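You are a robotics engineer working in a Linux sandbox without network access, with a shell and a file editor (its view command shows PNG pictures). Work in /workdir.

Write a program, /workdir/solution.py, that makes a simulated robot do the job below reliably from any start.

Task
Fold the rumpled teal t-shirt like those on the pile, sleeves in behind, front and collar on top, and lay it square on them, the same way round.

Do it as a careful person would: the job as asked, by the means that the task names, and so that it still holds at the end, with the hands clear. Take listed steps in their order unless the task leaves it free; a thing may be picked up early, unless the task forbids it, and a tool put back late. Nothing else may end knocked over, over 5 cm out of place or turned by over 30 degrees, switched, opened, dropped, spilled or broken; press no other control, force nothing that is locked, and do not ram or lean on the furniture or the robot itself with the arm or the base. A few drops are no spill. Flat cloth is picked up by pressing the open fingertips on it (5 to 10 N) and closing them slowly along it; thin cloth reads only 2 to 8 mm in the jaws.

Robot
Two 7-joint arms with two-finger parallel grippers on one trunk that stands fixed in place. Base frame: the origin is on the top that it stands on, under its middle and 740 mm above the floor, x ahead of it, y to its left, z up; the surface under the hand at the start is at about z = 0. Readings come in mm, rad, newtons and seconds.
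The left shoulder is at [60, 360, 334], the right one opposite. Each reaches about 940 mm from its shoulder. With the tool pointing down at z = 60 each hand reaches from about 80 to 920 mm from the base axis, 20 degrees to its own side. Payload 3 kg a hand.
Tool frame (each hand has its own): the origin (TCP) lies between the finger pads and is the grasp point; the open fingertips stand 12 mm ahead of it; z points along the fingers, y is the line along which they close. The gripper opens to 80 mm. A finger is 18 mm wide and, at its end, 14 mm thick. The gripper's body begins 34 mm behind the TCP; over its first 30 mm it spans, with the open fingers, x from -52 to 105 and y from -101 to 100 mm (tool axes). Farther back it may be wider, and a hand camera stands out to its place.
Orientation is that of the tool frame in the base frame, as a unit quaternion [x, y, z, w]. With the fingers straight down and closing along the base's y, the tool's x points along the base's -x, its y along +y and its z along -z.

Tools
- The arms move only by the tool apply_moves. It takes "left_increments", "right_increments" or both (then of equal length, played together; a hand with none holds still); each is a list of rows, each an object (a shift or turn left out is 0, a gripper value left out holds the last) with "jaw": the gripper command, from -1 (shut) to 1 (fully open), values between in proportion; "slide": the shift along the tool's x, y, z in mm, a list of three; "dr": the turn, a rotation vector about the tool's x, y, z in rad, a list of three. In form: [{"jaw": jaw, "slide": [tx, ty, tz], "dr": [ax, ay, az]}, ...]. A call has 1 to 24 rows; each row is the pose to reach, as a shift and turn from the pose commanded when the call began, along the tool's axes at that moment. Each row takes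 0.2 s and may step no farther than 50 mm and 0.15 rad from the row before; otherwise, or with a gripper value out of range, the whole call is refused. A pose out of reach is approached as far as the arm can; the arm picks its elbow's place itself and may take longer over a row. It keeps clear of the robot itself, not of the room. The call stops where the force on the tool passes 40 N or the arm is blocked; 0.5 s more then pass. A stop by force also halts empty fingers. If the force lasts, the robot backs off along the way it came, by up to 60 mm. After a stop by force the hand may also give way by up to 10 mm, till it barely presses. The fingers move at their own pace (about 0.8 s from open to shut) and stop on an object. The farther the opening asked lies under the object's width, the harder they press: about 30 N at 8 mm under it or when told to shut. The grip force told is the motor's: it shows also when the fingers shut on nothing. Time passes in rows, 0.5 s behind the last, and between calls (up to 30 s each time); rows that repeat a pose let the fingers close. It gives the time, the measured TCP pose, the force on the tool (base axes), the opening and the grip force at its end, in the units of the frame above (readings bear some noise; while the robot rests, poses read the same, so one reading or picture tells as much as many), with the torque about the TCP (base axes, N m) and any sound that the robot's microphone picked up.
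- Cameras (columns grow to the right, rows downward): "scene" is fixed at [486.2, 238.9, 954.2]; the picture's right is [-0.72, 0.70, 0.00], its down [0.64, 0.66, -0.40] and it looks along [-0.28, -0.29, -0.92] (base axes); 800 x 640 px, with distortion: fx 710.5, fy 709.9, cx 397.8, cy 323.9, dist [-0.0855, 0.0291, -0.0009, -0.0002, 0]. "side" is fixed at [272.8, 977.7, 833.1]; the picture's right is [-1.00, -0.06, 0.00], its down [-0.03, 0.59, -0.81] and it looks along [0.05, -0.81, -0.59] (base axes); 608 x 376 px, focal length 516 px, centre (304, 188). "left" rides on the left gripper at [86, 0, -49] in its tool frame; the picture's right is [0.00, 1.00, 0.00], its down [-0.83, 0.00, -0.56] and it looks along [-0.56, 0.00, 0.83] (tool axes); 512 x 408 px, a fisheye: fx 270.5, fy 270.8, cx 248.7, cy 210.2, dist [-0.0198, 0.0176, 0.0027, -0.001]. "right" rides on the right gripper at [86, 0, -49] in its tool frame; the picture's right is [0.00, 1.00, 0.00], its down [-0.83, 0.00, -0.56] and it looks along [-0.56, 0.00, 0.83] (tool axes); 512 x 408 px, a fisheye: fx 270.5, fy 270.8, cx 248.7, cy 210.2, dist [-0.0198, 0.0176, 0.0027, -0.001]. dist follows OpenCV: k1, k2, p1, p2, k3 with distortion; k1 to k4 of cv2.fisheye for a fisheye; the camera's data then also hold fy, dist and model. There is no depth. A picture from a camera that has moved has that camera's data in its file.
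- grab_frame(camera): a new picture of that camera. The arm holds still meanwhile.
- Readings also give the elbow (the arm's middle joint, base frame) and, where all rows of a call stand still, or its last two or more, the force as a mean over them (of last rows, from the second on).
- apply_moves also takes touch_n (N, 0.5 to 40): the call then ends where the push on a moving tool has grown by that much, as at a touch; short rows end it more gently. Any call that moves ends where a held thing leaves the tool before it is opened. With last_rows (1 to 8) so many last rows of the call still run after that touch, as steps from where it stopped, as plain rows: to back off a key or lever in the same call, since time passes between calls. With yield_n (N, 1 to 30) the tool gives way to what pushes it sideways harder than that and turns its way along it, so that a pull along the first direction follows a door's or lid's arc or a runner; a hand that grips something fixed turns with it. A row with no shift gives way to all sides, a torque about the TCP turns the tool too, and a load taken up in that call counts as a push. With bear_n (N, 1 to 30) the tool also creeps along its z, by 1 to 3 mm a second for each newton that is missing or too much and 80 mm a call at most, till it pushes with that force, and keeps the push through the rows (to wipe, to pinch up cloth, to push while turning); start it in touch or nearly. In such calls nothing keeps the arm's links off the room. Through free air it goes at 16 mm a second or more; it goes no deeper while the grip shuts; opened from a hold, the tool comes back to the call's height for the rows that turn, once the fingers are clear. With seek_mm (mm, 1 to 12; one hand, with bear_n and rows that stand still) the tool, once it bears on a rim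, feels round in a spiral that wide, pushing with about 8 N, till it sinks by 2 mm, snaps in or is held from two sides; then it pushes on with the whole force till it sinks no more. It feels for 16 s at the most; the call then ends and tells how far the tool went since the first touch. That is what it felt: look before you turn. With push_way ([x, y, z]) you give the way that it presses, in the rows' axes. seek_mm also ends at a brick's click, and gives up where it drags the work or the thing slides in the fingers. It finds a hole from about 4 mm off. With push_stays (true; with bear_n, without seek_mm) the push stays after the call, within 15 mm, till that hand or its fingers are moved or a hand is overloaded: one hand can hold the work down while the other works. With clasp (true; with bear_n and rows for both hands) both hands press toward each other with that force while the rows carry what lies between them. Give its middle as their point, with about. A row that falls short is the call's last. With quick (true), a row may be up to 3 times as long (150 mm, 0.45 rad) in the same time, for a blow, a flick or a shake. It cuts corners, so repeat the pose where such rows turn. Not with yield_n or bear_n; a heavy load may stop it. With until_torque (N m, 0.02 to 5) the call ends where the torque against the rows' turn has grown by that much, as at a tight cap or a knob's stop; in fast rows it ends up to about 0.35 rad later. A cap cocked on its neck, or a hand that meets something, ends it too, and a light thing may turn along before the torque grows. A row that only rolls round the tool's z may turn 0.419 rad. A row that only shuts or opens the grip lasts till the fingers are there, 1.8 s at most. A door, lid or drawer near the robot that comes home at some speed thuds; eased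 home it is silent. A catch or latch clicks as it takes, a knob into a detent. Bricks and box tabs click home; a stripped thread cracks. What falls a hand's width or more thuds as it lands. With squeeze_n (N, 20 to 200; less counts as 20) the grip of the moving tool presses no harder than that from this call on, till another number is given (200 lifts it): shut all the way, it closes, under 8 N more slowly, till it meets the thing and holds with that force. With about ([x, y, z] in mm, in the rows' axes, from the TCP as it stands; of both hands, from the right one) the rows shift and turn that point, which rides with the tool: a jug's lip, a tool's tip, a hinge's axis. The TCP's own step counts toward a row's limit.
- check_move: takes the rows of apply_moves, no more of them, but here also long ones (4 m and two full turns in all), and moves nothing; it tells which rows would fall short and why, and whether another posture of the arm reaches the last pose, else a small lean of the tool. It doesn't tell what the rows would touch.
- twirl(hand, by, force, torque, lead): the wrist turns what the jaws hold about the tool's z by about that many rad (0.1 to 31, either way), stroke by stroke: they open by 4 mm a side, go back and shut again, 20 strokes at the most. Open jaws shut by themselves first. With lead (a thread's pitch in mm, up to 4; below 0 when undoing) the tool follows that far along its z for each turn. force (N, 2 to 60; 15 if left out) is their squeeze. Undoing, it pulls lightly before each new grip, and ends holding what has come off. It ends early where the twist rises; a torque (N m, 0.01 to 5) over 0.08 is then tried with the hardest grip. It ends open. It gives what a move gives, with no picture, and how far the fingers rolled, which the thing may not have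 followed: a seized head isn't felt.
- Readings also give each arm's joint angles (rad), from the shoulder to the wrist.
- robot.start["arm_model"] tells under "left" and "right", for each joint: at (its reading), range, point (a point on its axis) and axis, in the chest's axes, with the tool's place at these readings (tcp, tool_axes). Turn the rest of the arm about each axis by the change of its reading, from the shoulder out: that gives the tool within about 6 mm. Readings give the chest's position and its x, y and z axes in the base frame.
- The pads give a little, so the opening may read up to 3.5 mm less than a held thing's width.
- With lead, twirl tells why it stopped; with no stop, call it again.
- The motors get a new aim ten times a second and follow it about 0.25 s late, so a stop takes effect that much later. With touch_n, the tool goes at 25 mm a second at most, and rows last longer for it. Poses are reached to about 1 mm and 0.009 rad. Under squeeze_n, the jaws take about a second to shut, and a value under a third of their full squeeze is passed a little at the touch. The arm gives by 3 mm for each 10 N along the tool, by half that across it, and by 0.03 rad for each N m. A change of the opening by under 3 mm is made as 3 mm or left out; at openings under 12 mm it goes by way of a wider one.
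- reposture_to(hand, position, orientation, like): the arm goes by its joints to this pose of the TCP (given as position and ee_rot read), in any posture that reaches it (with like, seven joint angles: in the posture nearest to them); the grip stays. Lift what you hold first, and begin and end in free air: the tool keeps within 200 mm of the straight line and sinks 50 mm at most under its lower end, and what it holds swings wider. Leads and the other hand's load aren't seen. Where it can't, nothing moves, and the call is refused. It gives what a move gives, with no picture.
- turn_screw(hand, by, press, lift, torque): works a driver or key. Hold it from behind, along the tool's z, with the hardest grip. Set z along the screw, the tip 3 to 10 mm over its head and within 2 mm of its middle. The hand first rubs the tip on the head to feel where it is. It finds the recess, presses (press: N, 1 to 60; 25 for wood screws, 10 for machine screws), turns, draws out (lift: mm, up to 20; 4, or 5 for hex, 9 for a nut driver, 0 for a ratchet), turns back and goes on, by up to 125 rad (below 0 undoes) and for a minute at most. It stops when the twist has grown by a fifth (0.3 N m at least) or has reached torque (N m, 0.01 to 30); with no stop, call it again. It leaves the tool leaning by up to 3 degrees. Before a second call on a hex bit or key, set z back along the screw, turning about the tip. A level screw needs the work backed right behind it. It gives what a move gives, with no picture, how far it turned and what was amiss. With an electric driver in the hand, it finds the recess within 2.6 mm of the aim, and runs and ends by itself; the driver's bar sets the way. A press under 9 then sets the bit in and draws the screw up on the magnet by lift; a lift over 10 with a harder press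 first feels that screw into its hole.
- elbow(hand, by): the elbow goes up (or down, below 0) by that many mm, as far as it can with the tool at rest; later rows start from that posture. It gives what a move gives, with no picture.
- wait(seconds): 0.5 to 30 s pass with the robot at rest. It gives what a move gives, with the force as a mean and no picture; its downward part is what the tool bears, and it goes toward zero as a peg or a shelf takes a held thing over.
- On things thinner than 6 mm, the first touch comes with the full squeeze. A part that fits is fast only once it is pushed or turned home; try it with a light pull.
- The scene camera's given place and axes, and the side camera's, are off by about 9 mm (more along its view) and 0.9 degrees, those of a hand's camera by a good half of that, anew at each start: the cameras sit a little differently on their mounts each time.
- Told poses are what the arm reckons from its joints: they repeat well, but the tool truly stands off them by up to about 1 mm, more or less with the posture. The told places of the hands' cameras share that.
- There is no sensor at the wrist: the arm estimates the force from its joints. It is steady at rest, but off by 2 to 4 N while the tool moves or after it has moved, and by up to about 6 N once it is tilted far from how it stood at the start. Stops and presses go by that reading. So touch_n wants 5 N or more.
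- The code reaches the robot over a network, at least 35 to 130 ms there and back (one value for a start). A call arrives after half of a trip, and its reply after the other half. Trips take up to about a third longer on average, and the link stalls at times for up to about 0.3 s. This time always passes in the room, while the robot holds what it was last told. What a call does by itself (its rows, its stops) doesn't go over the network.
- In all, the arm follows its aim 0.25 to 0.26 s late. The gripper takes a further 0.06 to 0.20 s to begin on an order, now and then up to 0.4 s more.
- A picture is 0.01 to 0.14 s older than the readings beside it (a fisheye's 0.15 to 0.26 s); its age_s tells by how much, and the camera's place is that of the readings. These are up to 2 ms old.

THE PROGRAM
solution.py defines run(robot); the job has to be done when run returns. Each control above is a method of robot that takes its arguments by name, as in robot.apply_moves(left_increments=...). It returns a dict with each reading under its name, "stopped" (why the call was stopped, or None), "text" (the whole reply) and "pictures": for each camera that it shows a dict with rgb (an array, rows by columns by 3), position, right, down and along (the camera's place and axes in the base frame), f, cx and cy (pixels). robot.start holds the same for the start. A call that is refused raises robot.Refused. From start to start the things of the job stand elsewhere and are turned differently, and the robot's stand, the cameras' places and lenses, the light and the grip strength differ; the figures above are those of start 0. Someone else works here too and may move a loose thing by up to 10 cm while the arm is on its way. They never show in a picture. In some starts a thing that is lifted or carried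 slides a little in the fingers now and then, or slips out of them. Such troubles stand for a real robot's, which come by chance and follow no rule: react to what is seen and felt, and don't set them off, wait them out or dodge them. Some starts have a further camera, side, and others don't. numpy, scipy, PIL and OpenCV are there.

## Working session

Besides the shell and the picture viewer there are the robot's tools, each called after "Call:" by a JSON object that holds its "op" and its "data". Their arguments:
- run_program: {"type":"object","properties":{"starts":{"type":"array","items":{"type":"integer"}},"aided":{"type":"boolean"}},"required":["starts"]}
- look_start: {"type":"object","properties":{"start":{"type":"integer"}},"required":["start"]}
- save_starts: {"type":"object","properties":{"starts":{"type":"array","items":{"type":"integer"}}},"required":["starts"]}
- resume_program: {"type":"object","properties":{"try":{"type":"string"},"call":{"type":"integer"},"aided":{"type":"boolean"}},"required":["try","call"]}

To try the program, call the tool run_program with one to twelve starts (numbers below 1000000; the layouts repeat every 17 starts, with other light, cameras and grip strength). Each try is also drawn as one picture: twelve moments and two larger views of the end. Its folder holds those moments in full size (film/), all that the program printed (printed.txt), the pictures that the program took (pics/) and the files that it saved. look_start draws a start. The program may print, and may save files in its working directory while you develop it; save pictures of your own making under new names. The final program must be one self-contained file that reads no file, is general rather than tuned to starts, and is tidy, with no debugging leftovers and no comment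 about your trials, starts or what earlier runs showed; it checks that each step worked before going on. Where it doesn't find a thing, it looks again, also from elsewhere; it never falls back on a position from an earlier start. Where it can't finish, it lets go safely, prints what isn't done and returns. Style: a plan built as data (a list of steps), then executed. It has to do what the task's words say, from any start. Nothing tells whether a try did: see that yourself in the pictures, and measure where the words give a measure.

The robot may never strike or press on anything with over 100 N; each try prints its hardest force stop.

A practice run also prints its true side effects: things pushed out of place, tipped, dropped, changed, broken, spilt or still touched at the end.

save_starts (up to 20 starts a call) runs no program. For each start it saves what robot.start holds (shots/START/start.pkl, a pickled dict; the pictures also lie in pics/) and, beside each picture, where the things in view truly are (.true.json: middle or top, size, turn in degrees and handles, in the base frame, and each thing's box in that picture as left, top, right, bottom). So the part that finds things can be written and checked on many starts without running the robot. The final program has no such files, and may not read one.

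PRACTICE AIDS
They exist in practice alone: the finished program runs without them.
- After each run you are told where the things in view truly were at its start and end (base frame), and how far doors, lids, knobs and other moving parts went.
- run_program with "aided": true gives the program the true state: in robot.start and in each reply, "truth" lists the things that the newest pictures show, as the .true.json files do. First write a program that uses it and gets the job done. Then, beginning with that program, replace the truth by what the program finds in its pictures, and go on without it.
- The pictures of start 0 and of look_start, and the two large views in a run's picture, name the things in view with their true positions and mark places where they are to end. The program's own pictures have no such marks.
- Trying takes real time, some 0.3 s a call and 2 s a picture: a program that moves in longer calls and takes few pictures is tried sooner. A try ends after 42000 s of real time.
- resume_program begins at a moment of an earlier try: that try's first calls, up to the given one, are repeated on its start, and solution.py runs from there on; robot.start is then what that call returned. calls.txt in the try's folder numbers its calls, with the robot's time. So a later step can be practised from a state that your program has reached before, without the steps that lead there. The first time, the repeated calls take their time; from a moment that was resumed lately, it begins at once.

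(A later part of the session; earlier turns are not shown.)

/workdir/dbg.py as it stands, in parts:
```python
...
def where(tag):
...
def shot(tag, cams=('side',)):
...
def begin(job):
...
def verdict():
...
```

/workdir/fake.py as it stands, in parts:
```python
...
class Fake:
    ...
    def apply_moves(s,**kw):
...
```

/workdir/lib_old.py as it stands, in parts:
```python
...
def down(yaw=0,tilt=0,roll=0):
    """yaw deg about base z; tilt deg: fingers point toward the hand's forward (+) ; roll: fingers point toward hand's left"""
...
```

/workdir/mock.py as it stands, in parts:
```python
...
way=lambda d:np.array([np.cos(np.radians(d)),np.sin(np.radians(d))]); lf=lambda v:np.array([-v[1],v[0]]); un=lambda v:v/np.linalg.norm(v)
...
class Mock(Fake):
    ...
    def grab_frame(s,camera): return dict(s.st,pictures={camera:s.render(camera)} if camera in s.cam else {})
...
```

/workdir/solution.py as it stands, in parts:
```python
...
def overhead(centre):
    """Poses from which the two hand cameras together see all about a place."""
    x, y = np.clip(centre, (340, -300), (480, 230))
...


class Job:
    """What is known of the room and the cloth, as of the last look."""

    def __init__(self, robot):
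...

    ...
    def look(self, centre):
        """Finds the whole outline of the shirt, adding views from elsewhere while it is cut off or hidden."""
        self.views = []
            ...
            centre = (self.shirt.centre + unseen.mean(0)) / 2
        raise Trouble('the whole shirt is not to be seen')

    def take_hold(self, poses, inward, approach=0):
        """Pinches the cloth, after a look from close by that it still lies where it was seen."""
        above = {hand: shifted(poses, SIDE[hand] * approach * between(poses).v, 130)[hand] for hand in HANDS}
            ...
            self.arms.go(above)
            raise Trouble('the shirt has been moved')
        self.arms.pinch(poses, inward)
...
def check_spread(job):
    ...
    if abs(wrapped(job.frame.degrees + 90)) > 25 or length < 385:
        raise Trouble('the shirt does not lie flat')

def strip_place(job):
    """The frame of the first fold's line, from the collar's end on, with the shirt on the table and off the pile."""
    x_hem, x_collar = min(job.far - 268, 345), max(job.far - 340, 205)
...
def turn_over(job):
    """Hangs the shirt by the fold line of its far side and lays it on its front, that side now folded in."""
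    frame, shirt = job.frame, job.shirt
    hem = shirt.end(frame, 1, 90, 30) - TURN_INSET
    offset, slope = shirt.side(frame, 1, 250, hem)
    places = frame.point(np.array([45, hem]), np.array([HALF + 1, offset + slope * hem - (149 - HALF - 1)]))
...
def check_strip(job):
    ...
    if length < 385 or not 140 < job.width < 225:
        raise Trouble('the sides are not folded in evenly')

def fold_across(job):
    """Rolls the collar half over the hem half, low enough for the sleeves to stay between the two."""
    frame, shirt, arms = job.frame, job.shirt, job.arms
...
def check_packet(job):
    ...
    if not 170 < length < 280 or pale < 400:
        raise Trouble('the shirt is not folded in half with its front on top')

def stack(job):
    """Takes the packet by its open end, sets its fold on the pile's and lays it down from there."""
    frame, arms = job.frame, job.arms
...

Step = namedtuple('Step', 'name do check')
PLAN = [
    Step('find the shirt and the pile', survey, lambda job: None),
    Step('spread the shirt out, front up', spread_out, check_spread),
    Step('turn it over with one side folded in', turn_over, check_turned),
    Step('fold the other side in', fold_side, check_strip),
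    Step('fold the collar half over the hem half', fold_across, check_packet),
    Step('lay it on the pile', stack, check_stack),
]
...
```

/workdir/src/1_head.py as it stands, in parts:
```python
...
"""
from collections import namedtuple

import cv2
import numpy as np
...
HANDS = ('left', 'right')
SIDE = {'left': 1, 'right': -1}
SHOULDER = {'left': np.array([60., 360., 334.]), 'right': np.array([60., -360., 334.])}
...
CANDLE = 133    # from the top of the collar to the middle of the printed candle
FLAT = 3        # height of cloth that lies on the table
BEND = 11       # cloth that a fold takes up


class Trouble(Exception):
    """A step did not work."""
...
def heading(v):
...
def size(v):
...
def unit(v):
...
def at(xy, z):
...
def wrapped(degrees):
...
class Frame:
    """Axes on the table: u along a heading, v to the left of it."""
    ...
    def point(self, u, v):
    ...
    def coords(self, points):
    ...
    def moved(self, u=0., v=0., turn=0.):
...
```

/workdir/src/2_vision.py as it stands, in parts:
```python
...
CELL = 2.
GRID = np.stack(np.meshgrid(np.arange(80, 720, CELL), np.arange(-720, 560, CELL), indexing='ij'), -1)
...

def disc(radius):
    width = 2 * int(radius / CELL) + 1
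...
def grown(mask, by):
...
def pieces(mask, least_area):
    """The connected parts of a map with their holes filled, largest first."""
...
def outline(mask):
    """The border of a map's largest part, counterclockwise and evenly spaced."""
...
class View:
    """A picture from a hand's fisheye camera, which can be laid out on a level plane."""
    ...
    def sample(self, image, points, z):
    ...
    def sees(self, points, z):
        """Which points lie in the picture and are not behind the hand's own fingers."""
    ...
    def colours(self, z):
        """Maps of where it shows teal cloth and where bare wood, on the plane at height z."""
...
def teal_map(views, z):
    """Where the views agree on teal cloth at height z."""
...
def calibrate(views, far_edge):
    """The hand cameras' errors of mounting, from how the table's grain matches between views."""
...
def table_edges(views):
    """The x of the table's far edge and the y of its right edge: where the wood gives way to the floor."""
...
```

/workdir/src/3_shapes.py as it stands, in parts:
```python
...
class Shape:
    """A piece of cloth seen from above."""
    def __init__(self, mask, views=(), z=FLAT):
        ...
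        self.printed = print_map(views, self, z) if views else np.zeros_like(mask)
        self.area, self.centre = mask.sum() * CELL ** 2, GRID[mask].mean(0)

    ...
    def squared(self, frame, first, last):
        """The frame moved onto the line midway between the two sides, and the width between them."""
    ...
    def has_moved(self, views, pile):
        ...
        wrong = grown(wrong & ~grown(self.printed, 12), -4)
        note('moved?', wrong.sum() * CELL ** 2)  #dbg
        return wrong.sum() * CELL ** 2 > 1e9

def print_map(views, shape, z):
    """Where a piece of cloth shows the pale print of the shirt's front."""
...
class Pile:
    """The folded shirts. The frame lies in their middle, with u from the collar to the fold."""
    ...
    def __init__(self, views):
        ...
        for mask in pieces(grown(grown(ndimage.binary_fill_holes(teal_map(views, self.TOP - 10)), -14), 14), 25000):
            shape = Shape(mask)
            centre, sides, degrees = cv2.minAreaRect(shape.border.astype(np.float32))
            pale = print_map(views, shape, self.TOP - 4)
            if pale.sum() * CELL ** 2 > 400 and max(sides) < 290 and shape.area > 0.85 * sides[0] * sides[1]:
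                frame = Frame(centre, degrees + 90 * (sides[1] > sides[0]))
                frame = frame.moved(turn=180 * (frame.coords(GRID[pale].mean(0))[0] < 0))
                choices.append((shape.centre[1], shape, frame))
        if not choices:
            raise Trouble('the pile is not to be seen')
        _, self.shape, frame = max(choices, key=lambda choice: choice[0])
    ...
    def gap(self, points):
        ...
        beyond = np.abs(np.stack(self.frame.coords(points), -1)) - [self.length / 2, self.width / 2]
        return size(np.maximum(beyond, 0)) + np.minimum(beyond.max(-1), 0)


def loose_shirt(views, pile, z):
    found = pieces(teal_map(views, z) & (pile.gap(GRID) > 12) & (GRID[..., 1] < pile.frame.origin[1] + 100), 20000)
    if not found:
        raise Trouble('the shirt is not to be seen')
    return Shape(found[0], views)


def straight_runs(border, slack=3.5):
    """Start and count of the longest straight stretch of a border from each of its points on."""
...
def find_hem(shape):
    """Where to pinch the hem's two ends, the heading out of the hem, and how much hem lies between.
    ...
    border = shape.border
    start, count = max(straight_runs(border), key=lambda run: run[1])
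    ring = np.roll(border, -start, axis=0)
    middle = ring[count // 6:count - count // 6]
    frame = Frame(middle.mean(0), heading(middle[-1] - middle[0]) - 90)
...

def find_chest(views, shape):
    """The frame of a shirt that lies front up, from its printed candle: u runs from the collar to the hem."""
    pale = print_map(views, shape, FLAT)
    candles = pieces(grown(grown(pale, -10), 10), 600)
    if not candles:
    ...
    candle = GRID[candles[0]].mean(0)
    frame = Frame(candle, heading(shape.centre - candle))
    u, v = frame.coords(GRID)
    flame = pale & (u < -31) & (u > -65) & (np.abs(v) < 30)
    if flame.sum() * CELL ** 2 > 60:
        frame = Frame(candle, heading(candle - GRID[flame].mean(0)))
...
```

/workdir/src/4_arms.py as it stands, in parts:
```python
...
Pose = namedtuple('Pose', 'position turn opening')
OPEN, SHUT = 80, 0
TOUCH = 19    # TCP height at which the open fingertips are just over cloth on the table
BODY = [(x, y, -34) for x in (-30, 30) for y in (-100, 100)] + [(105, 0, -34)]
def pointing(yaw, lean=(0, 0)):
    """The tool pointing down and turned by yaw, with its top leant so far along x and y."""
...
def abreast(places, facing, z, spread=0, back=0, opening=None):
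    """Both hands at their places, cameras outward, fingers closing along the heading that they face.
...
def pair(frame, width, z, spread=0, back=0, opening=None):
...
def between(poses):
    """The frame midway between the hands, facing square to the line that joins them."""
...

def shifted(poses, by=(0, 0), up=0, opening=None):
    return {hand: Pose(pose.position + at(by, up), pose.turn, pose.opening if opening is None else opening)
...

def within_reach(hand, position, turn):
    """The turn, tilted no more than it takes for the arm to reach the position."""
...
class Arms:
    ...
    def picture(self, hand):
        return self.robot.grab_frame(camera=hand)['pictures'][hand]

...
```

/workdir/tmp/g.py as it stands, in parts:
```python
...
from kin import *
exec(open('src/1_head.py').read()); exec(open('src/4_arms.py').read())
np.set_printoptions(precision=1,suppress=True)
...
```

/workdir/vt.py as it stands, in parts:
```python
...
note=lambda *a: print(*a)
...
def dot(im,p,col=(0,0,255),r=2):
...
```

View /workdir/tmp/a.png

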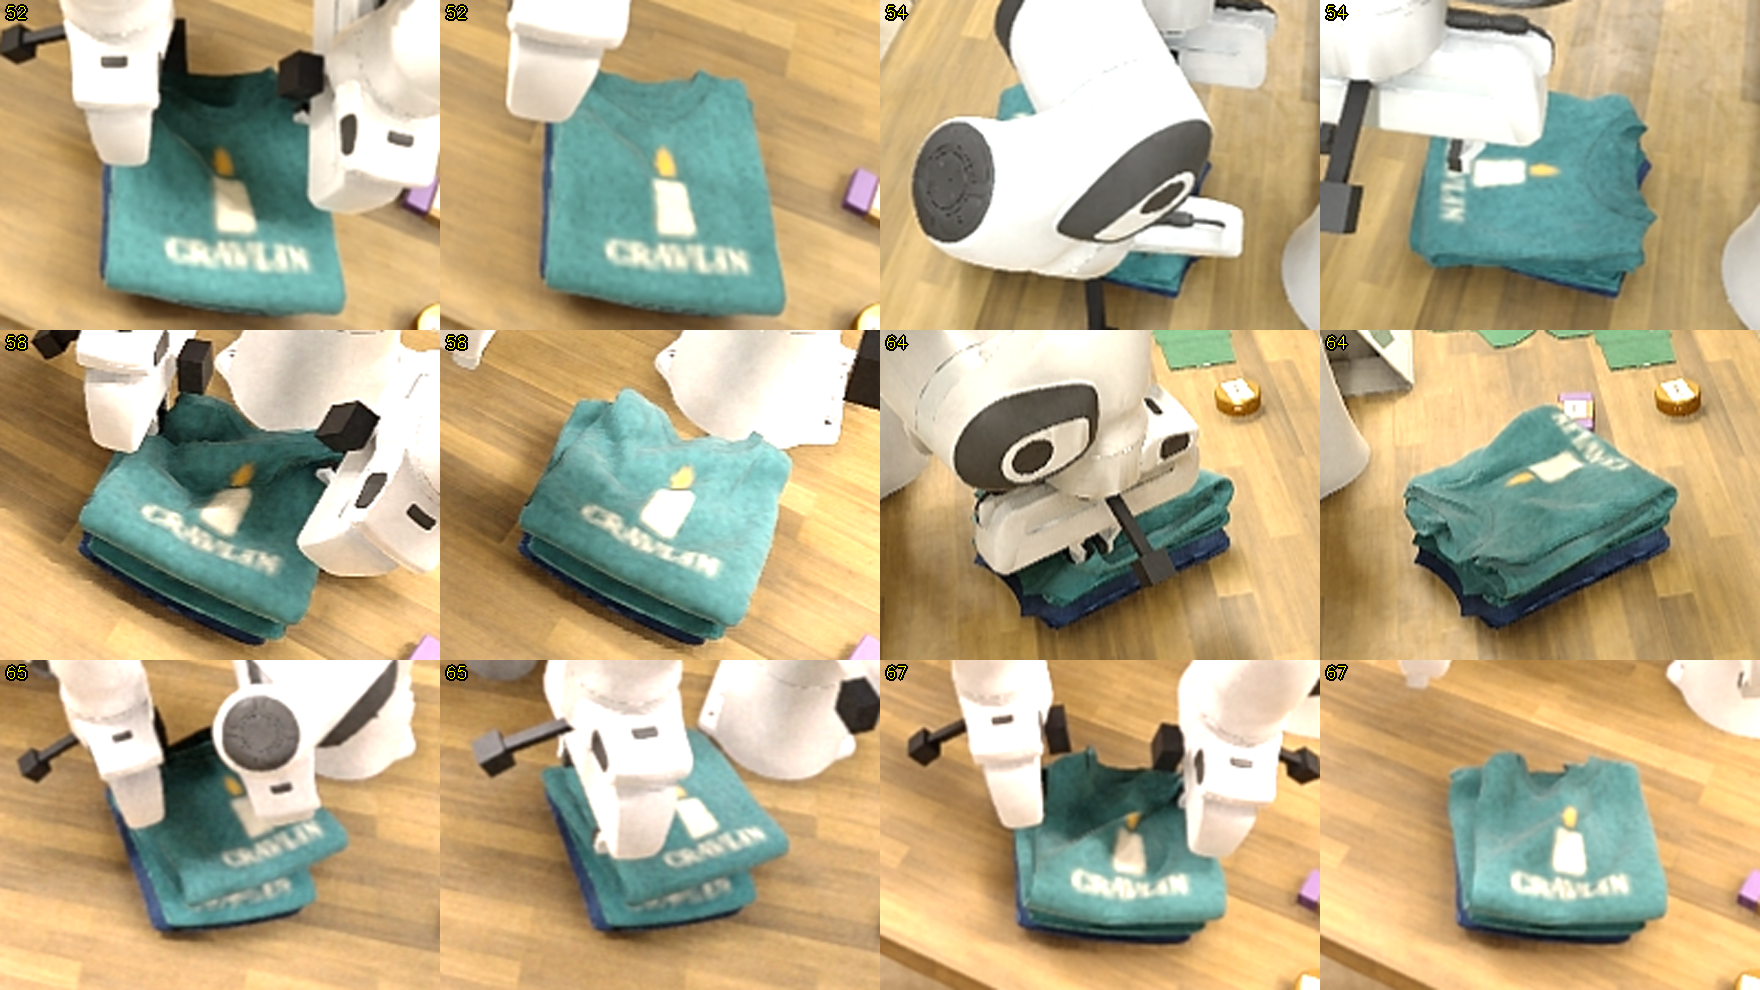

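```bash
cd /workdir && mkdir -p tmp/src009 && cp src/* tmp/src009/ && python - <<'E'
import re
p='src/4_arms.py'; s=open(p).read()
head=s[:s.index('def within_reach')]
head=head.replace('''def shifted(poses''','''def parted(poses, by):
    """Each hand moved so far away from the other."""
    apart = by * between(poses).v
    return {hand: shifted(poses, SIDE[hand] * apart)[hand] for hand in HANDS}


def shifted(poses''')
body='''def within_reach(hand, pose, floor):
    """The pose, tilted no more than it takes for the arm to reach it, and raised till the hand clears the floor."""
    arm, along = pose.position - SHOULDER[hand], pose.turn.apply([0, 0, 1])
    tilts = Rotation.from_rotvec(np.outer(np.radians(np.arange(-60, 60.1, 0.5)), unit(np.cross(along, arm))))
    ahead = tilts.apply(along) @ arm
    wrist = np.hypot(ahead - 207, np.sqrt(np.maximum(arm @ arm - ahead ** 2, 0)) - 88)
    beyond = np.maximum(np.maximum(236 - wrist, wrist - 698), 0)
    turn = tilts[np.argmin(beyond + 0.1 * tilts.magnitude())] * pose.turn
    lowest = floor + 5 - turn.apply(BODY)[:, 2].min()
    return Pose(at(pose.position, max(pose.position[2], lowest)), turn, pose.opening)


class Slip(Trouble):
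    """The cloth has left the fingers."""


class Blocked(Trouble):
    """A hand did not get where it was sent."""


class Arms:
    def __init__(self, robot):
        self.robot, self.readings = robot, dict(robot.start)
        self.asked = {hand: OPEN if self.opening(hand) > 12 else SHUT for hand in HANDS}
        self.floor = 0     # height of what lies under the hands
        self.trail = []    # the way that held cloth has come

    def opening(self, hand):
        return self.readings[hand + '_opening']

    def holds(self, hand):
        return self.asked[hand] == SHUT and self.opening(hand) > 0.7

    def poses(self, hands=HANDS):
        return {hand: Pose(np.array(self.readings[hand + '_position'], float),
                           Rotation.from_quat(self.readings[hand + '_ee_rot']), self.asked[hand]) for hand in hands}

    def picture(self, hand):
        return self.robot.grab_frame(camera=hand)['pictures'][hand]

    def send(self, tracks, **options):
        """Plays up to 24 poses for each hand and tells how far the hands end from each of them."""
        rows = {}
        for hand, now in self.poses(tracks).items():
            undo = now.turn.inv()
            rows[hand + '_increments'] = [
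                dict(slide=undo.apply(pose.position - now.position).tolist(),
                     dr=(undo * pose.turn).as_rotvec().tolist(), jaw=float(pose.opening / 40 - 1))
                for pose in tracks[hand]]
        try:
            self.readings.update(self.robot.apply_moves(**rows, **options))
        except self.robot.Refused as refusal:
            raise Blocked(f'a move was refused ({refusal})')
        self.asked.update({hand: track[-1].opening for hand, track in tracks.items()})
        return np.max([size([pose.position - now.position for pose in tracks[hand]])
                       for hand, now in self.poses(tracks).items()], axis=0)

    def play(self, tracks, **options):
        """Plays tracks of any length. A stop for sliding cloth is passed over while the fingers still hold it."""
        holding = [hand for hand in tracks if self.holds(hand) and tracks[hand][-1].opening == SHUT]
        for _ in range(8):
            misses = self.send({hand: track[:24] for hand, track in tracks.items()}, **options)
            stop, reached = self.readings['stopped'], len(misses) - 1
            if not all(map(self.holds, holding)):
                raise Slip('the cloth slipped out of the fingers')
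            if stop and 'held thing' in str(stop):
                reached = len(misses) - 1 - misses[::-1].argmin()
            elif stop or misses[-1] > 25:
                raise Blocked(f'a hand did not get through ({stop or "out of reach"})')
            tracks = {hand: track[reached:] for hand, track in tracks.items()}
            if not stop and all(len(track) == 1 for track in tracks.values()):
                return
        raise Blocked('the hands keep being stopped')

    def on_the_way(self, hand, start, goal, share):
        turn = start.turn * Rotation.from_rotvec((start.turn.inv() * goal.turn).as_rotvec() * share)
        return within_reach(hand, Pose(start.position + (goal.position - start.position) * share, turn, goal.opening),
                            self.floor)

    def go(self, *waypoints, step=40, quick=False, rest=0):
        """Moves in straight lines through waypoints, by step mm a row, and rests some rows at the last."""
        starts = self.poses(waypoints[0])
        tracks = {hand: [pose] for hand, pose in starts.items()}
        swing, shares = (0.3 if quick else 0.135), np.linspace(0, 1, 9)
        for waypoint in waypoints:
            goals = {hand: goal._replace(opening=starts[hand].opening) if goal.opening is None else goal
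                     for hand, goal in waypoint.items()}
            lines = [track[-1:] + [self.on_the_way(hand, starts[hand], goals[hand], share) for share in shares[1:]]
                     for hand, track in tracks.items()]
            rows = np.cumsum([0] + list(np.max(
                [[max(size(b.position - a.position) / step, (a.turn.inv() * b.turn).magnitude() / swing, 1e-3)
                  for a, b in zip(line, line[1:])] for line in lines], axis=0)))
            for share in np.interp(np.linspace(0, rows[-1], int(rows[-1] + 0.999) + 1)[1:], rows, shares):
                for hand, track in tracks.items():
                    pose, before = self.on_the_way(hand, starts[hand], goals[hand], share), track[-1].turn
                    turn = (before.inv() * pose.turn).as_rotvec()
                    track.append(pose._replace(turn=before * Rotation.from_rotvec(
                        turn * min(1, 1.06 * swing / (size(turn) + 1e-9)))))
            starts = goals
        self.play({hand: track[1:] + track[-1:] * rest for hand, track in tracks.items()}, quick=quick)

    def travel(self, *waypoints):
        """Goes quickly through free air. Hands that change places, or get in each other's way, first part."""
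        now, goal = between(self.poses()), between(waypoints[0])
        turn = wrapped(goal.degrees - now.degrees)
        halfway = Frame(np.maximum((now.origin + goal.origin) / 2, (400, -200)), now.degrees + turn / 2)
        try:
            self.go(*[pair(halfway, 320, 250, spread=12)] * int(abs(turn) > 50), *waypoints, step=90, quick=True, rest=1)
        except Blocked:
            for hand, pose in pair(Frame((450, halfway.origin[1]), 20), 440, 300, spread=8).items():
                self.go({hand: pose})
            self.go(*waypoints, rest=1)

    def pinch(self, poses, inward):
        """Presses the open fingers on the cloth and closes them along it; an empty hand tries farther inward."""
        self.trail = [shifted(poses, up=4, opening=SHUT)]
        for _ in range(3):
            self.go(shifted(poses, up=12), poses)
            tracks = {}
            for hand, pose in self.poses(poses).items():
                closing = list(np.linspace(pose.opening, 13, CLOSING)[1:]) + [SHUT] * 3
                tracks[hand] = [pose] * 5 + [
                    Pose(pose.position + pose.turn.apply([1.5 * (-1) ** row, 0, 0]), pose.turn, opening)
                    for row, opening in enumerate(closing)]
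            self.send(tracks, bear_n=PRESS)
            for _ in range(3):
                if self.readings['stopped'] or max(map(self.opening, poses)) > 12:
                    self.send({hand: [pose._replace(opening=SHUT)] for hand, pose in self.poses(poses).items()})
            poses = {hand: pose for hand, pose in shifted(poses, 8 * inward).items() if not self.holds(hand)}
            if not poses:
                return
            self.go(shifted(poses, up=25))
        raise Trouble('the fingers do not get hold of the cloth')

    def carry(self, *waypoints, step=34, rest=0):
        self.go(*waypoints, step=step, rest=rest)
        self.trail += waypoints

    def lay(self, *waypoints, step):
        """Lays held cloth down. Once begun, that is finished as well as can be; the next look tells how well."""
        try:
            self.go(*waypoints, step=step)
        except (Slip, Blocked):
            with suppress(Slip, Blocked):
                self.go(waypoints[-1], step=step)
            if max(pose.position[2] for pose in self.poses().values()) > self.floor + 100:
                raise

    def release(self, toward, sweep, up=60, opening=30):
        """Opens the fingers on the side toward a heading, and lets the other finger roll the pinched edge out."""
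        self.trail = []
        now, toward = shifted(self.poses(), opening=opening), way(toward)
        aside = min(opening / 2 - 2, sweep)
        with suppress(Blocked):
            self.go(*[shifted(now, toward * aside * share) for share in (0.2, 0.6, 1)], shifted(now, toward * sweep),
                    shifted(now, toward * (sweep + 5), 12), shifted(now, toward * (sweep + 5), 24), step=13)
        self.go(shifted(self.poses(), up=up - 24, opening=opening))

    def put_back(self):
        """Takes held cloth back along the way it came, lets go of it and lifts the hands clear."""
        for waypoint in self.trail[::-1] if any(map(self.holds, HANDS)) else ():
            with suppress(Slip, Blocked):
                self.go(waypoint)
        self.trail, self.floor = [], 0
        opened = shifted(self.poses(), opening=50)
        for waypoints in ([opened] * 3, [shifted(opened, up=100)]):
            with suppress(Blocked):
                self.go(*waypoints, rest=2)


CLOSING, PRESS = 4, 7

'''
open(p,'w').write(head+body)
p='src/1_head.py'; s=open(p).read()
s=s.replace('from collections import namedtuple\n','from collections import namedtuple\nfrom contextlib import suppress\n').replace('BEND = 11       # cloth that a fold takes up\n','')
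open(p,'w').write(s)

p='src/3_shapes.py'; s=open(p).read()
s=s.replace('''        return wrong.sum() * CELL ** 2 > 1e9''','''        return area(wrong) > 300''').replace("note('moved?', wrong.sum() * CELL ** 2)","note('moved?', area(wrong))")
s=s.replace("self.area, self.centre = mask.sum() * CELL ** 2, GRID[mask].mean(0)","self.area, self.centre = area(mask), GRID[mask].mean(0)")
s=s.replace('''            shape = Shape(mask)
            centre, sides''','''            shape = Shape(mask, views, self.TOP - 4)
            centre, sides''').replace('''            pale = print_map(views, shape, self.TOP - 4)
            if pale.sum() * CELL ** 2 > 400 and''','''            if area(shape.printed) > 400 and''').replace("frame.coords(GRID[pale].mean(0))[0] < 0","frame.coords(GRID[shape.printed].mean(0))[0] < 0")
s=s.replace('''        return size(np.maximum(beyond, 0)) + np.minimum(beyond.max(-1), 0)
''','''        return size(np.maximum(beyond, 0)) + np.minimum(beyond.max(-1), 0)

    def has_moved(self, views):
        """Whether the views show bare wood where it stood."""
        wood = np.any([view.colours(self.TOP - 10)[1] for view in views], axis=0)
        bared = grown(wood & grown(self.shape.mask, -8) & ~grown(self.shape.printed, 14), -2)
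        note('pile moved?', area(bared))  #dbg
        return area(bared) > 300
''')
s=s.replace('''def find_chest(views, shape):
    """The frame of a shirt that lies front up, from its printed candle: u runs from the collar to the hem."""
    pale = print_map(views, shape, FLAT)
    candles = pieces(grown(grown(pale, -10), 10), 600)''','''def find_chest(shape):
    """The frame of a shirt that lies front up, from its printed candle: u runs from the collar to the hem."""
    candles = pieces(grown(grown(shape.printed, -10), 10), 600)''').replace('''    frame = Frame(candle, heading(shape.centre - candle))
    u, v = frame.coords(GRID)
    flame = pale & (u < -31) & (u > -65) & (np.abs(v) < 30)
    if flame.sum() * CELL ** 2 > 60:''','''    frame = Frame(candle, heading(GRID[shape.printed].mean(0) - candle))
    u, v = frame.coords(GRID)
    flame = shape.printed & (u < -31) & (u > -65) & (np.abs(v) < 30)
    if area(flame) > 60:''')
s=s.replace('''    start, count = max(straight_runs(border), key=lambda run: run[1])
''','''    start, count = max(straight_runs(border), key=lambda run: run[1])
    note('hem run', count * CELL, shape.area)  #dbg
''')
s=s.rstrip('\n')+'''


def print_height(views, shape, heights):
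    """The height at which the views agree best on where a shirt's print lies."""
    points = GRID[grown(shape.mask, -12)][None]
    return max(heights, key=lambda z: np.all([view.sample(view.green, points, z) < 0.27 for view in views], axis=0).sum())


'''
open(p,'w').write(s)
p='src/2_vision.py'; s=open(p).read()
s=s.replace('''def disc(radius):''','''def area(mask):
    return mask.sum() * CELL ** 2


def disc(radius):''')
open(p,'w').write(s)
E
cat > src/5_steps.py <<'E'
# ---------------------------------------------------------------- the job

def overhead(centre):
    """Poses from which the two hand cameras together see all about a place."""
    x, y = np.clip(centre, (340, -300), (480, 230))
    return abreast([(x, y + 190), (max(x, 400), y - 190)], 0, 310, spread=-10, opening=OPEN)


class Job:
    """What is known of the room and the cloth, as of the last look."""

    def __init__(self, robot):
        self.arms, self.cameras = Arms(robot), {hand: {} for hand in HANDS}
        self.far = self.right = None    # the table's edges
        self.pile = self.shirt = None
        self.frame = self.width = None    # how the shirt lies, as the last check found it

    def take_views(self):
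        return [View(self.arms.picture(hand), hand, self.arms.opening(hand), **self.cameras[hand]) for hand in HANDS]

    def look(self, centre):
        """Finds the whole outline of the shirt, adding views from elsewhere while it is cut off or hidden."""
        views = []
        for elsewhere in ((0, 130), (0, -260), (0, 0)):
            self.arms.travel(overhead(centre))
            views += self.take_views()
            try:
                self.shirt = loose_shirt(views, self.pile)
            except Trouble:
                centre = centre + elsewhere
                continue
            rim = outline(grown(self.shirt.mask, 6))[None]
            unseen = rim[~np.any([view.sees(rim, FLAT) for view in views], axis=0)]
            if len(unseen) < 25:
                return
            centre = (self.shirt.centre + unseen.mean(0)) / 2
        raise Trouble('the whole shirt is not to be seen')

    def look_at_pile(self):
        views = []
        for aside in (0, -110, 110):
            self.arms.travel(overhead(self.pile.frame.origin + (0, aside)))
            views += self.take_views()
            with suppress(Trouble):
                self.pile = Pile(views)
                return
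        raise Trouble('the pile is not to be seen')

    def take_hold(self, poses, inward, wide=0):
        """Pinches the cloth, after a look from close by that it still lies where it was seen."""
        self.arms.travel(shifted(parted(poses, wide), up=130), shifted(poses, up=60))
        if self.shirt.has_moved(self.take_views(), self.pile):
            raise Trouble('the shirt has been moved')
        self.arms.pinch(poses, inward)


VIEWPOINTS = [
    {'left': Pose(at((340, 210), 340), pointing(0), OPEN),
     'right': Pose(at((360, -230), 340), pointing(0), OPEN)},
    {'left': Pose(at((430, 330), 280), pointing(-45, (0, -5)), OPEN),
     'right': Pose(at((430, -200), 230), pointing(45, (0, 5)), OPEN)},
    overhead((420, -180)), overhead((380, 200)), overhead((360, -300)),
]


def survey(job):
    """Sees the table from several places, and with that sets the cameras right and finds pile and shirt."""
    pictures = job.arms.robot.start['pictures']
    views = [] if job.pile else [View(pictures[hand], hand, OPEN) for hand in HANDS if hand in pictures]
    for count, poses in enumerate(VIEWPOINTS, 1):
        job.arms.go(poses, step=90, quick=True, rest=2)
        views += job.take_views()
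        if count < 3:
            continue
        mounts = calibrate(views, table_edges(views)[0])
        job.far, job.right = table_edges(views)
        for hand in HANDS:
            job.cameras[hand] = dict(mount=mounts[hand], wood=np.median([v.wood for v in views if v.hand == hand], 0))
        with suppress(Trouble):
            job.pile = Pile(views)
            job.shirt = loose_shirt(views, job.pile)
            note('table', job.far, job.right, 'pile', job.pile.frame.origin, job.pile.frame.degrees, job.pile.length, job.pile.width)  #dbg
            return
    raise Trouble('the pile or the shirt is not to be seen')


def check_found(job):
    """The shirt can be spread out from a hem that points away from the pile if it lies front up, else from any other."""
    _, outward, span = find_hem(job.shirt)
    front_up = area(job.shirt.printed) > 1500
    if job.shirt.area < 55000 or span < 200 or not (-135 < outward < -45 if front_up else -60 < outward < 120):
        raise Trouble('no hem lies where both hands can take it')


def spread_out(job):
    """Hangs the shirt by its hem and draws it out along the table, front up and collar toward the pile."""
    places, outward, span = find_hem(job.shirt)
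    places, facing = [places[hand] for hand in HANDS], outward
    if area(job.shirt.printed) > 1500:
        places, facing = places[::-1], outward + 180
    poses = abreast(places, facing, TOUCH, spread=3, opening=36)
    job.take_hold(poses, -way(outward), wide=20)
    hem, x = between(poses).origin, min(job.far - 18, 570) - span / 2
    first = min(job.pile.shape.border[:, 1].min() - 3, 120)
    last = max(first - 445, job.right + 25, -440)
    note('hem', places, facing, span, 'lay', x, first, last)  #dbg
    job.arms.carry(pair(Frame(hem - 30 * way(outward), facing), size(places[0] - places[1]), 120, spread=6),
                   pair(Frame((x, (hem[1] + first) / 2 - 45), max(facing, 45)), span, 450, spread=15),
                   pair(Frame((x, first), 90), span, 440, spread=15), step=42)
    shot('hang')  #dbg
    xs = max(x - span / 2, 288 if last < -270 else 0), x + span / 2
    job.arms.lay(pair(Frame((x, (first + last) / 2), 90), span, 235, spread=15, back=(-10, 0)),
                 abreast([(x, 0.2 * first + 0.8 * last) for x in xs], 90, 110, spread=(-6, 15), back=(-12, -6)),
                 abreast([(x, last) for x in xs], 90, 26, spread=(-12, 12), back=(-15, -10)), step=42)
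    shot('laid')  #dbg
    job.arms.release(-90, 15, up=100)
    job.look(np.array([x, last + 195]))


def check_spread(job):
    frame = job.frame = find_chest(job.shirt)
    length, width = job.shirt.end(frame, 1, 0, 80), job.shirt.squared(frame, 230, 380)[1]
    note('flat', frame.origin, frame.degrees, length, width, job.shirt.area)  #dbg
    if abs(wrapped(frame.degrees + 90)) > 25 or length < 385 or width < 240:
        raise Trouble('the shirt does not lie flat')


def strip_place(job):
    """The frame of the first fold's line, from the collar's end on, with the shirt on the table and off the pile."""
    x_hem, x_collar = min(job.far - 268, 345), max(job.far - 340, 205)
    across = np.linspace(-10, 240, 26)
    for y in np.arange(40, -220, -5):
        frame = Frame((x_collar, y), heading((x_hem - x_collar, -345)))
        frame = frame.moved(0, -45 * frame.u[0])
        gap = job.pile.gap(frame.point(np.interp(across, (-10, 50, 140, 240), (12, 0, 0, 25)), across)).min()
        if gap >= 75 or (gap >= 25 and frame.point(430, 0)[1] < job.right + 20):
            break
    return frame


def turn_over(job):
    """Hangs the shirt by the fold line of its far side and lays it on its front, that side now folded in.

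    The fingers open wide, so that they gather the back of the shirt along with its front.
    """
    frame, shirt, arms = job.frame, job.shirt, job.arms
    hem = shirt.end(frame, 1, HALF, 30) - TURN_INSET
    side = np.dot(shirt.side(frame, 1, 250, hem), (1, hem))
    places = frame.point(np.array([45, hem]), np.array([HALF + 3, side - (149 - HALF - 3)]))
    span = size(places[0] - places[1]) + 6
    grip = Frame(places.mean(0), heading(places[0] - places[1]) - 90)
    job.take_hold(pair(grip, span - 6, TOUCH, spread=-4, opening=TURN_OPENING), -grip.u)
    strip = strip_place(job)
    fold = strip.moved(45 + span / 2, 0, 90)
    note('turn', places, 'side', side, 'strip', strip.origin, strip.degrees)  #dbg
    arms.carry(pair(grip.moved(-70), span, 170, spread=-4), pair(grip.moved(-130), span, 375, spread=-4),
               pair(fold.moved(360), span, 370, spread=-4), step=38, rest=1)
    shot('up', HANDS)  #dbg
    arms.lay(pair(fold.moved(85), span, 85, spread=-4),
             pair(fold.moved(TURN_OPENING / 2 - 4), span, 24, spread=-6, back=(12, 0)), step=32)
    arms.release(fold.degrees + 180, TURN_SWEEP, opening=50)
    job.look(strip.point(215, 150))


def check_turned(job):
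    shirt, frame = job.shirt, Frame(job.shirt.centre, -82)
    offset, slope = shirt.side(frame, -1, -130, 190)
    frame = frame.moved(0, offset, np.degrees(np.arctan(slope)))
    frame = job.frame = frame.moved(shirt.end(frame, -1, 40))
    length = shirt.end(frame, 1, 120, 60)
    width = np.nanmedian(shirt.reach(frame, 'v', 1, np.linspace(250, length - 30, 20)))
    note('turned', frame.origin, frame.degrees, 'length', length, 'width', width, 'out', frame.coords(shirt.border)[1].min(), 'print', area(shirt.printed))  #dbg
    if area(shirt.printed) > 800 or length < 385 or not 140 < width < 305 or frame.coords(shirt.border)[1].min() < -25:
        raise Trouble('the shirt does not lie flat on its front with one side folded in')


def fold_side(job):
    """Folds the far side in by its sleeve and its corner of the hem, drawing the shirt away from the robot."""
    frame, shirt = job.frame, job.shirt

    def on_table(us, vs):
        return np.minimum(vs, (job.far - 22 - frame.point(us, 0)[:, 0]) / frame.v[0])

    us = np.arange(30, 200, CELL)
    reach = on_table(us, ndimage.minimum_filter1d(np.nan_to_num(shirt.reach(frame, 'v', 1, us)), 15))
    sleeve = np.argmax(reach - 0.1 * np.abs(us - 80))
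    hem = frame.coords(shirt.border[np.argmax(shirt.border @ (frame.u + frame.v))])[0] - 21
    us = np.array([us[sleeve], hem])
    vs = on_table(us, np.array([reach[sleeve], np.min(shirt.reach(frame, 'v', 1, [hem - 8, hem]))]) - 6)
    job.take_hold(abreast(frame.point(us, vs), frame.degrees + 90, TOUCH, spread=-4, opening=32), -frame.v)
    pull = np.clip(min(job.far - 208, 365) - frame.point(hem, 0)[0], 15, 70)
    frame = frame.moved(hem, HALF + pull, -np.clip(frame.degrees + 87, 0, 10)).moved(-hem, -HALF)
    radii = vs - 2 * HALF - np.array(SIDE_SLACK) / 2
    note('side', us, vs, radii, 'pull', pull, 'aim', frame.origin, frame.degrees)  #dbg
    arc = [abreast(frame.point(us, vs - radii * (1 - np.cos(np.pi * share))), frame.degrees + 90,
                   TOUCH + 6 + np.array([7, 2]) * share + 0.78 * np.maximum(radii, 0) * np.sin(np.pi * share),
                   spread=-4, back=SIDE_LEAN * share) for share in (0, 0.2, 0.35, 0.5, 0.65, 0.8, 1)]
    job.arms.lay(*arc, step=30)
    job.arms.release(frame.degrees - 90, SIDE_SWEEP)
    job.look(frame.point(215, HALF))


def check_strip(job):
    shirt = job.shirt
    frame, job.width = shirt.squared(Frame(shirt.centre, 93), -180, 170)
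    frame = job.frame = frame.moved(shirt.end(frame, -1, 0, 60))
    length, widest = shirt.end(frame, 1, 45, 10), np.ptp(frame.coords(shirt.border)[1])
    note('strip', frame.origin, frame.degrees, 'length', length, 'width', job.width, widest, 'print', area(shirt.printed))  #dbg
    if area(shirt.printed) > 800 or length < 385 or job.width < 140 or widest > 228:
        raise Trouble('the sides are not folded in evenly')


def fold_across(job):
    """Rolls the collar half over the hem half, low enough for the sleeves to stay between the two."""
    frame, shirt, arms = job.frame, job.shirt, job.arms
    span = np.clip(job.width - 28, 148, 165)
    shoulders = np.array([shirt.end(frame, 1, side * span / 2) for side in (1, -1)])
    opening, inset = SHOULDER_GRIP
    grip, skew = frame.moved(shoulders.mean() - inset), np.degrees(np.arctan((shoulders[0] - shoulders[1]) / span))
    job.take_hold(pair(grip.moved(turn=-skew), span, TOUCH + 2, spread=14, back=SHOULDER_LEAN, opening=opening), -frame.u, wide=30)
    slides = np.arange(0, 220, 5)
    slide = slides[np.argmax(size(frame.point(slides + 20, span / 2) - SHOULDER['left'][:2]) < 735)]
    span += 2
    note('across', span, shoulders, 'slide', slide)  #dbg
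    arms.carry(pair(grip.moved(slide - 35, 0, -skew), span, max(ROLL, 110 * (slide > 50)), spread=(15, 20)),
               pair(grip.moved(slide - 160), span, ROLL, spread=(15, 20)),
               pair(frame.moved(slide + 120, 0, skew), span, ROLL, spread=(15, 20)), step=30, rest=1)
    shot('rolled')  #dbg
    below = teal_map(job.take_views(), FLAT + 3) & (np.abs(frame.coords(GRID)[1]) < 130) & (job.pile.gap(GRID) > 0)
    hem = frame.moved(Shape(below).end(frame, -1, 0, 60))
    note('hem now', frame.coords(hem.origin)[0])  #dbg
    end = hem.moved(inset + opening / 2, 0, skew)
    arms.lay(pair(end.moved(35), span, 70, spread=(15, 20)), pair(end, span, 30, spread=14), step=25)
    shot('folded')  #dbg
    arms.release(frame.degrees + 180, COLLAR_SWEEP, up=70)
    job.look(hem.point(110, 0))


def check_packet(job):
    shirt = job.shirt
    frame, job.width = shirt.squared(Frame(shirt.centre, 93), -75, 85)
    frame = job.frame = frame.moved(shirt.end(frame, 1, 0, 60))
    length = -frame.coords(shirt.border)[0].min()
    note('packet', frame.origin, frame.degrees, 'length', length, 'width', job.width, 'print', area(shirt.printed), 'area', shirt.area)  #dbg
    if not (170 < length < 280 and 140 < job.width < 240) or area(shirt.printed) < 800:
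        raise Trouble('the shirt is not folded in half with its front on top')


def draped(hand, pose, along, floor):
    """The pose at which cloth is laid to its end. A hand that has to stay higher or tilt draws it less far."""
    for give in range(0, 44, 2):
        got = within_reach(hand, pose._replace(position=pose.position + at(give * along, 0)), floor)
        off = got.position - pose.position + got.turn.apply([0, 0, 12]) - pose.turn.apply([0, 0, 12])
        if off[:2] @ along >= DRAPE * off[2]:
            break
    return got


def stack(job):
    """Takes the packet by its open end, sets its fold on the pile's and lays it down from there."""
    frame, pile, arms = job.frame, job.pile.frame, job.arms
    span = np.clip(job.width - 34, 148, 165)
    edge = np.mean([job.shirt.end(frame, -1, side * span / 2) for side in (1, -1)])
    grip, length = frame.moved(edge + STACK_OPENING / 2 - 12), -edge - STACK_OPENING + 24 + STACK_LENGTH
    job.take_hold(pair(grip, span, TOUCH + 7, spread=13, opening=STACK_OPENING), frame.u, wide=30)
    span += 2
    note('stack', span, edge, 'length', length)  #dbg
    arms.carry(pair(grip.moved(60), span, 130, spread=17), pair(grip.moved(150), span, 300, spread=17),
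               pair(Frame((450, pile.origin[1] - 120), (grip.degrees + pile.degrees) / 2), span, 310, spread=17),
               pair(pile.moved(145), span, 300, spread=14), rest=1)
    where('carried')  #dbg
    if job.pile.has_moved(job.take_views()):
        raise Trouble('the pile has been moved')
    arms.floor = Pile.TOP + 24
    end = {hand: draped(hand, pose, pile.u, arms.floor)
           for hand, pose in pair(pile.moved(job.pile.length / 2 - length), span, 78, spread=14).items()}
    arms.lay(pair(pile.moved(120), span, Pile.TOP + length, spread=14),
             pair(pile.moved(40), span, Pile.TOP + 0.8 * length, spread=14),
             pair(pile.moved(job.pile.length / 2 - length + 40), span, 118, spread=14), end, step=25)
    shot('placed')  #dbg
    arms.release(pile.degrees + 180, STACK_SWEEP, up=70, opening=44)
    arms.floor = 0
    arms.travel(pair(pile.moved(60), 200, 220, spread=10),
                pair(pile.moved(max(0, 400 - pile.origin[0])), 280, 290, spread=-4, opening=OPEN))


def check_stack(job):
    views, pile = job.take_views(), job.pile
    verdict()  #dbg
    found = pieces(teal_map(views, Pile.TOP + 10) & (pile.gap(GRID) < 80), 20000)
    if not found:
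        raise Trouble('the pile is not to be seen')
    height = print_height(views, Shape(found[0]), range(Pile.TOP - 9, Pile.TOP + 55, 3))
    top = Shape(found[0], views, height)
    chest = find_chest(top)
    along, aside = pile.frame.coords(chest.point(CANDLE, 0))
    overhang, turn = pile.gap(top.border).max(), wrapped(chest.degrees - pile.frame.degrees)
    note('laid on pile: height', height, 'candle', along, aside, 'turn', turn, 'overhang', overhang)  #dbg
    if height < Pile.TOP + 6 or not 0 < along < 65 or abs(aside) > 30 or abs(turn) > 20 or overhang > 35:
        raise Trouble('the shirt does not lie square on the pile')


HALF, SIDE_SLACK, SIDE_LEAN, SIDE_SWEEP, ROLL = 89, (34, 18), 8, 45, 85
TURN_INSET, TURN_OPENING, TURN_SWEEP = 50, 56, 2
SHOULDER_GRIP, SHOULDER_LEAN, COLLAR_SWEEP = (46, 12), 2, 55
STACK_OPENING, STACK_LENGTH, STACK_SWEEP, DRAPE = 56, 16, 15, 0.5

Step = namedtuple('Step', 'name do check')
PLAN = [
    Step('find the shirt and the pile', survey, check_found),
    Step('spread the shirt out, front up', spread_out, check_spread),
    Step('turn it over with one side folded in', turn_over, check_turned),
    Step('fold the other side in', fold_side, check_strip),
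    Step('fold the collar half over the hem half', fold_across, check_packet),
    Step('lay it on the pile', stack, check_stack),
]
MOST_SETBACKS = 5


def take_stock(job, failed):
    """Looks again after a step has failed, and tells how many steps of the plan hold good."""
    if job.shirt is None:
        return 0
    job.look_at_pile()
    job.look(job.shirt.centre)
    for done in range(min(failed + 1, len(PLAN) - 1), 0, -1):
        with suppress(Trouble):
            PLAN[done - 1].check(job)
            return done
    raise Trouble('the shirt lies in a way from which no step can go on')


def run(robot):
    job, done, setbacks = Job(robot), 0, 0
    begin(job)  #dbg
    while done < len(PLAN):
        step = PLAN[done]
        try:
            step.do(job)
            shot('END ' + step.do.__name__, ('scene', 'side'))  #dbg
            step.check(job)
            done += 1
        except Trouble as trouble:
            shot('TROUBLE ' + str(trouble), ('scene', 'side', 'left', 'right'))  #dbg
            print(f'Setback in "{step.name}": {trouble}.')
            setbacks += 1
            job.arms.put_back()
            try:
                if setbacks > MOST_SETBACKS:
                    raise Trouble('too many setbacks')
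                done = take_stock(job, done)
                note('GOING ON with', done)  #dbg
            except Trouble as trouble:
                print(f'Not done ({trouble}):', '; '.join(step.name for step in PLAN[done:]) + '.')
                return
    print('The shirt lies folded on the pile.')
E
sed -i 's/def loose_shirt(views, pile, z):/def loose_shirt(views, pile):/; s/found = pieces(teal_map(views, z) \& (pile.gap(GRID) > 12)/found = pieces(teal_map(views, FLAT) \& (pile.gap(GRID) > 12)/' src/3_shapes.py; cat mock.py mk_check.sh vt.py
```

```text
"""Offline stand-in: kinematics of fake.py plus rendered hand-camera pictures of a scripted cloth."""
import sys,cv2,numpy as np,os,io,contextlib
from fake import *
from scipy import ndimage
EDGE={0:610,1:610,2:560,3:610,4:610,5:610,6:560,7:560,8:610,9:560,10:610,11:560,12:560,13:610,14:560,15:610,16:610}
RIGHT={0:-520,1:-520,2:-620,3:-420,4:-520,5:-520,6:-470,7:-420,8:-520,9:-470,10:-520,11:-470,12:-470,13:-620,14:-470,15:-470,16:-520}
way=lambda d:np.array([np.cos(np.radians(d)),np.sin(np.radians(d))]); lf=lambda v:np.array([-v[1],v[0]]); un=lambda v:v/np.linalg.norm(v)
RUMP=np.array([(494,-257),(505,-25),(470,-22),(449,8),(436,-6),(330,20),(215,-40),(180,-150),(230,-270),(330,-300)],float)
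RUMP[0]=(494,-257);RUMP[1]=(505,-25)
HALFP=[(0,45),(25,152),(62,238),(155,203),(162,150),(428,150)]
class Mock(Fake):
    def __init__(s,k):
        Fake.__init__(s,k); T={t['name']:t for t in s.start['truth']}; s.k=k; t=T['folded teal t-shirt']; s.pile=(np.array(t['centre'][:2]),way(t['yaw']-90))
        c=np.array(T['teal t-shirt']['own_corners'])[:,:2]; a=np.arctan2(*(c[0]-c[1])[::-1])-np.arctan2(264,-41); R=np.array([[np.cos(a),-np.sin(a)],[np.sin(a),np.cos(a)]])
        s.poly=c[1]+(RUMP-[494,-257])@R.T; s.chest=None; s.stage=0; s.held=False; s.cam={h:s.start['pictures'][h] for h in ('left','right')}
        rng=np.random.default_rng(k); s.noise=ndimage.gaussian_filter(rng.normal(size=(1400,1600)),(2,6))*0.7
        s.start['pictures']={h:s.render(h) for h in s.cam}; s.hook=Mock.after
    def after(s):
        shut=s.st['left_opening']<5; pl,pr=(np.array(s.st[h+'_position'][:2]) for h in ('left','right')); m=(pl+pr)/2; f=-lf(un(pl-pr))
        if shut and not s.held: s.grab=m
        if shut and s.stage==3:
            o,u=s.fr; s.far=max(getattr(s,'far',-1e9),(m-s.grab)@f+35); s.hem=o+u*428+f*max(s.far,0); s.poly=s.P(s.hem,f,[(0,-89),(0,89),(250,89),(250,-89)])
        if s.held and not shut:
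            s.stage+=1
            if s.stage==1: s.fr=(m+f*400,-f); s.poly=s.P(*s.fr,HALFP+[(u,-v) for u,v in HALFP[::-1]]); s.chest=s.fr
            if s.stage==2: u=un(pr-pl); s.fr=(pl-u*45+f*(89-14),u); s.poly=s.P(*s.fr,HALFP+[(428,-89),(10,-89),(0,-45)]); s.chest=None
            if s.stage==3: s.fr=(g['JOB'].frame.point(0,89),g['JOB'].frame.u); s.poly=s.P(*s.fr,[(0,45),(10,89),(428,89),(428,-89),(10,-89),(0,-45)])
            if s.stage==4: s.poly=s.P(s.hem,f,[(0,-89),(0,89),(220,89),(220,-89)]); s.chest=(s.hem,f)
            if s.stage==5: s.poly=None; s.chest=None
        s.held=shut
    def P(s,o,u,pts): pts=np.array(pts,float); return o+pts[:,:1]*u+pts[:,1:]*lf(u)
    def layer(s,poly,chest):
        im=np.zeros((1400,1600),np.uint8); px=lambda p:np.round((p+[200,800])[:,::-1]).astype(np.int32)
        if poly is not None: cv2.fillPoly(im,[px(poly)],1)
        if chest:
            cv2.fillPoly(im,[px(s.P(*chest,[(108,-15),(108,15),(158,15),(158,-15)]))],2); cv2.fillPoly(im,[px(s.P(*chest,[(78,0),(100,7),(100,-7)]))],2)
            for v in range(-60,61,20): cv2.fillPoly(im,[px(s.P(*chest,[(175,v-5),(175,v+5),(197,v+5),(197,v-5)]))],2)
        return im
    def render(s,h):
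        c=dict(s.cam[h]); p=np.array(s.st[h+'_position']); R=Rot.from_quat(s.st[h+'_ee_rot'])
        c['position']=p+R.apply([86,0,-49]); A=R.apply([[0,1,0],[-0.829,0,-0.559],[-0.559,0,0.829]]); c['right'],c['down'],c['along']=A
        x,y=np.meshgrid((np.arange(512)-c['cx'])/c['f'],(np.arange(408)-c['cy'])/c['fy']); r=np.hypot(x,y)+1e-9
        ts=np.linspace(0,1.5,200); th=np.interp(r,ts*(1+sum(k*ts**(2*i+2) for i,k in enumerate(c['dist']))),ts)
        d=np.stack([x/r*np.sin(th),y/r*np.sin(th),np.cos(th)],-1)@A; d[...,2]=np.minimum(d[...,2],-1e-3)
        def hit(z): return c['position'][:2]+d[...,:2]*((z-c['position'][2])/d[...,2:])
        def get(im,q,how=cv2.INTER_NEAREST): return cv2.remap(im,(q[...,1]+800).astype(np.float32),(q[...,0]+200).astype(np.float32),how)
        q=hit(0); rgb=np.array([170,135,90.])*(1+get(s.noise,q,cv2.INTER_LINEAR))[...,None]; rgb[(q[...,0]>EDGE[s.k])|(q[...,1]<RIGHT[s.k])]=(170,150,122)
        o,u=s.pile
        for z,im in ((3,s.layer(s.poly,s.chest)),(34,s.layer(s.P(o,u,[(-110,-89),(-110,89),(110,89),(110,-89)]),(o-u*110,u)))):
            g=get(im,hit(z)); rgb[g==1]=(60,115,110); rgb[g==2]=(220,205,170)
        c['rgb']=np.clip(rgb,0,255).astype(np.uint8); return c
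    def grab_frame(s,camera): return dict(s.st,pictures={camera:s.render(camera)} if camera in s.cam else {})
if __name__=='__main__':
    src=open('solution.py').read(); os.makedirs('tmp/mock',exist_ok=True)
    for k in [int(a) for a in sys.argv[1:]] or range(17):
        m=Mock(k); g={}; os.chdir('tmp/mock'); exec(src,g); g['run'](m); os.chdir('../..')
        print(k,'t',round(m.st['t']),'stage',m.stage,*m.worst,sep=' ')
#!/bin/bash
python mock.py "$@" | python -c "
import sys,re
for l in sys.stdin:
    w=re.findall(r'\((\d+), \[([^\]]*)\]',l); w=[(n,[float(x) for x in v.split(',')]) for n,v in w]
    print(l[:22].split('(')[0].strip() if l[0].isdigit() else l.strip(),[(n,v) for n,v in w if max(v[:2])>3 or v[3]<5 or v[4]<4], 'arms',[(n,v[2]) for n,v in w if v[2]<0])"
import glob,json,re,ast,cv2,numpy as np,time,sys
note=lambda *a: print(*a)
for f in sorted(glob.glob('src/[123]*.py')): exec(open(f).read())
from mont import mont
np.set_printoptions(precision=1,suppress=True,linewidth=200)
def loadv(f,opening=80,mounts=None):
    c=json.load(open(f[:-4]+'.json')); c['rgb']=cv2.imread(f)[...,::-1].copy(); h='left' if 'left' in f else 'right'
    return View(c,h,opening,mounts[h] if mounts else np.zeros(6))
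def pics(d,h): return sorted(glob.glob(f'{d}/pics/*_{h}.png'))
def truth(k):
    th={}
    for f in glob.glob(f'shots/{k%17}/pics/*.true.json'):
        for t in json.load(open(f))['things']: th[t['name']]=t
    return th
def show(im): return np.ascontiguousarray(im[::-1,::-1])
def colour(views,z=2):
    acc=0;w=1e-6
    for v in views:
        s=v.sees(GRID,z)*(-v.rays(GRID,z)[...,2]/size(v.rays(GRID,z)))**4; acc=acc+v.sample(v.picture['rgb'],GRID,z)[...,::-1]*s[...,None]; w=w+s
    return (acc/w[...,None]).astype(np.uint8)
def dot(im,p,col=(0,0,255),r=2):
    for q in np.atleast_2d(p):
        a,b=cells(q); cv2.circle(im,(int(round(b)),int(round(a))),r,col,-1)
```

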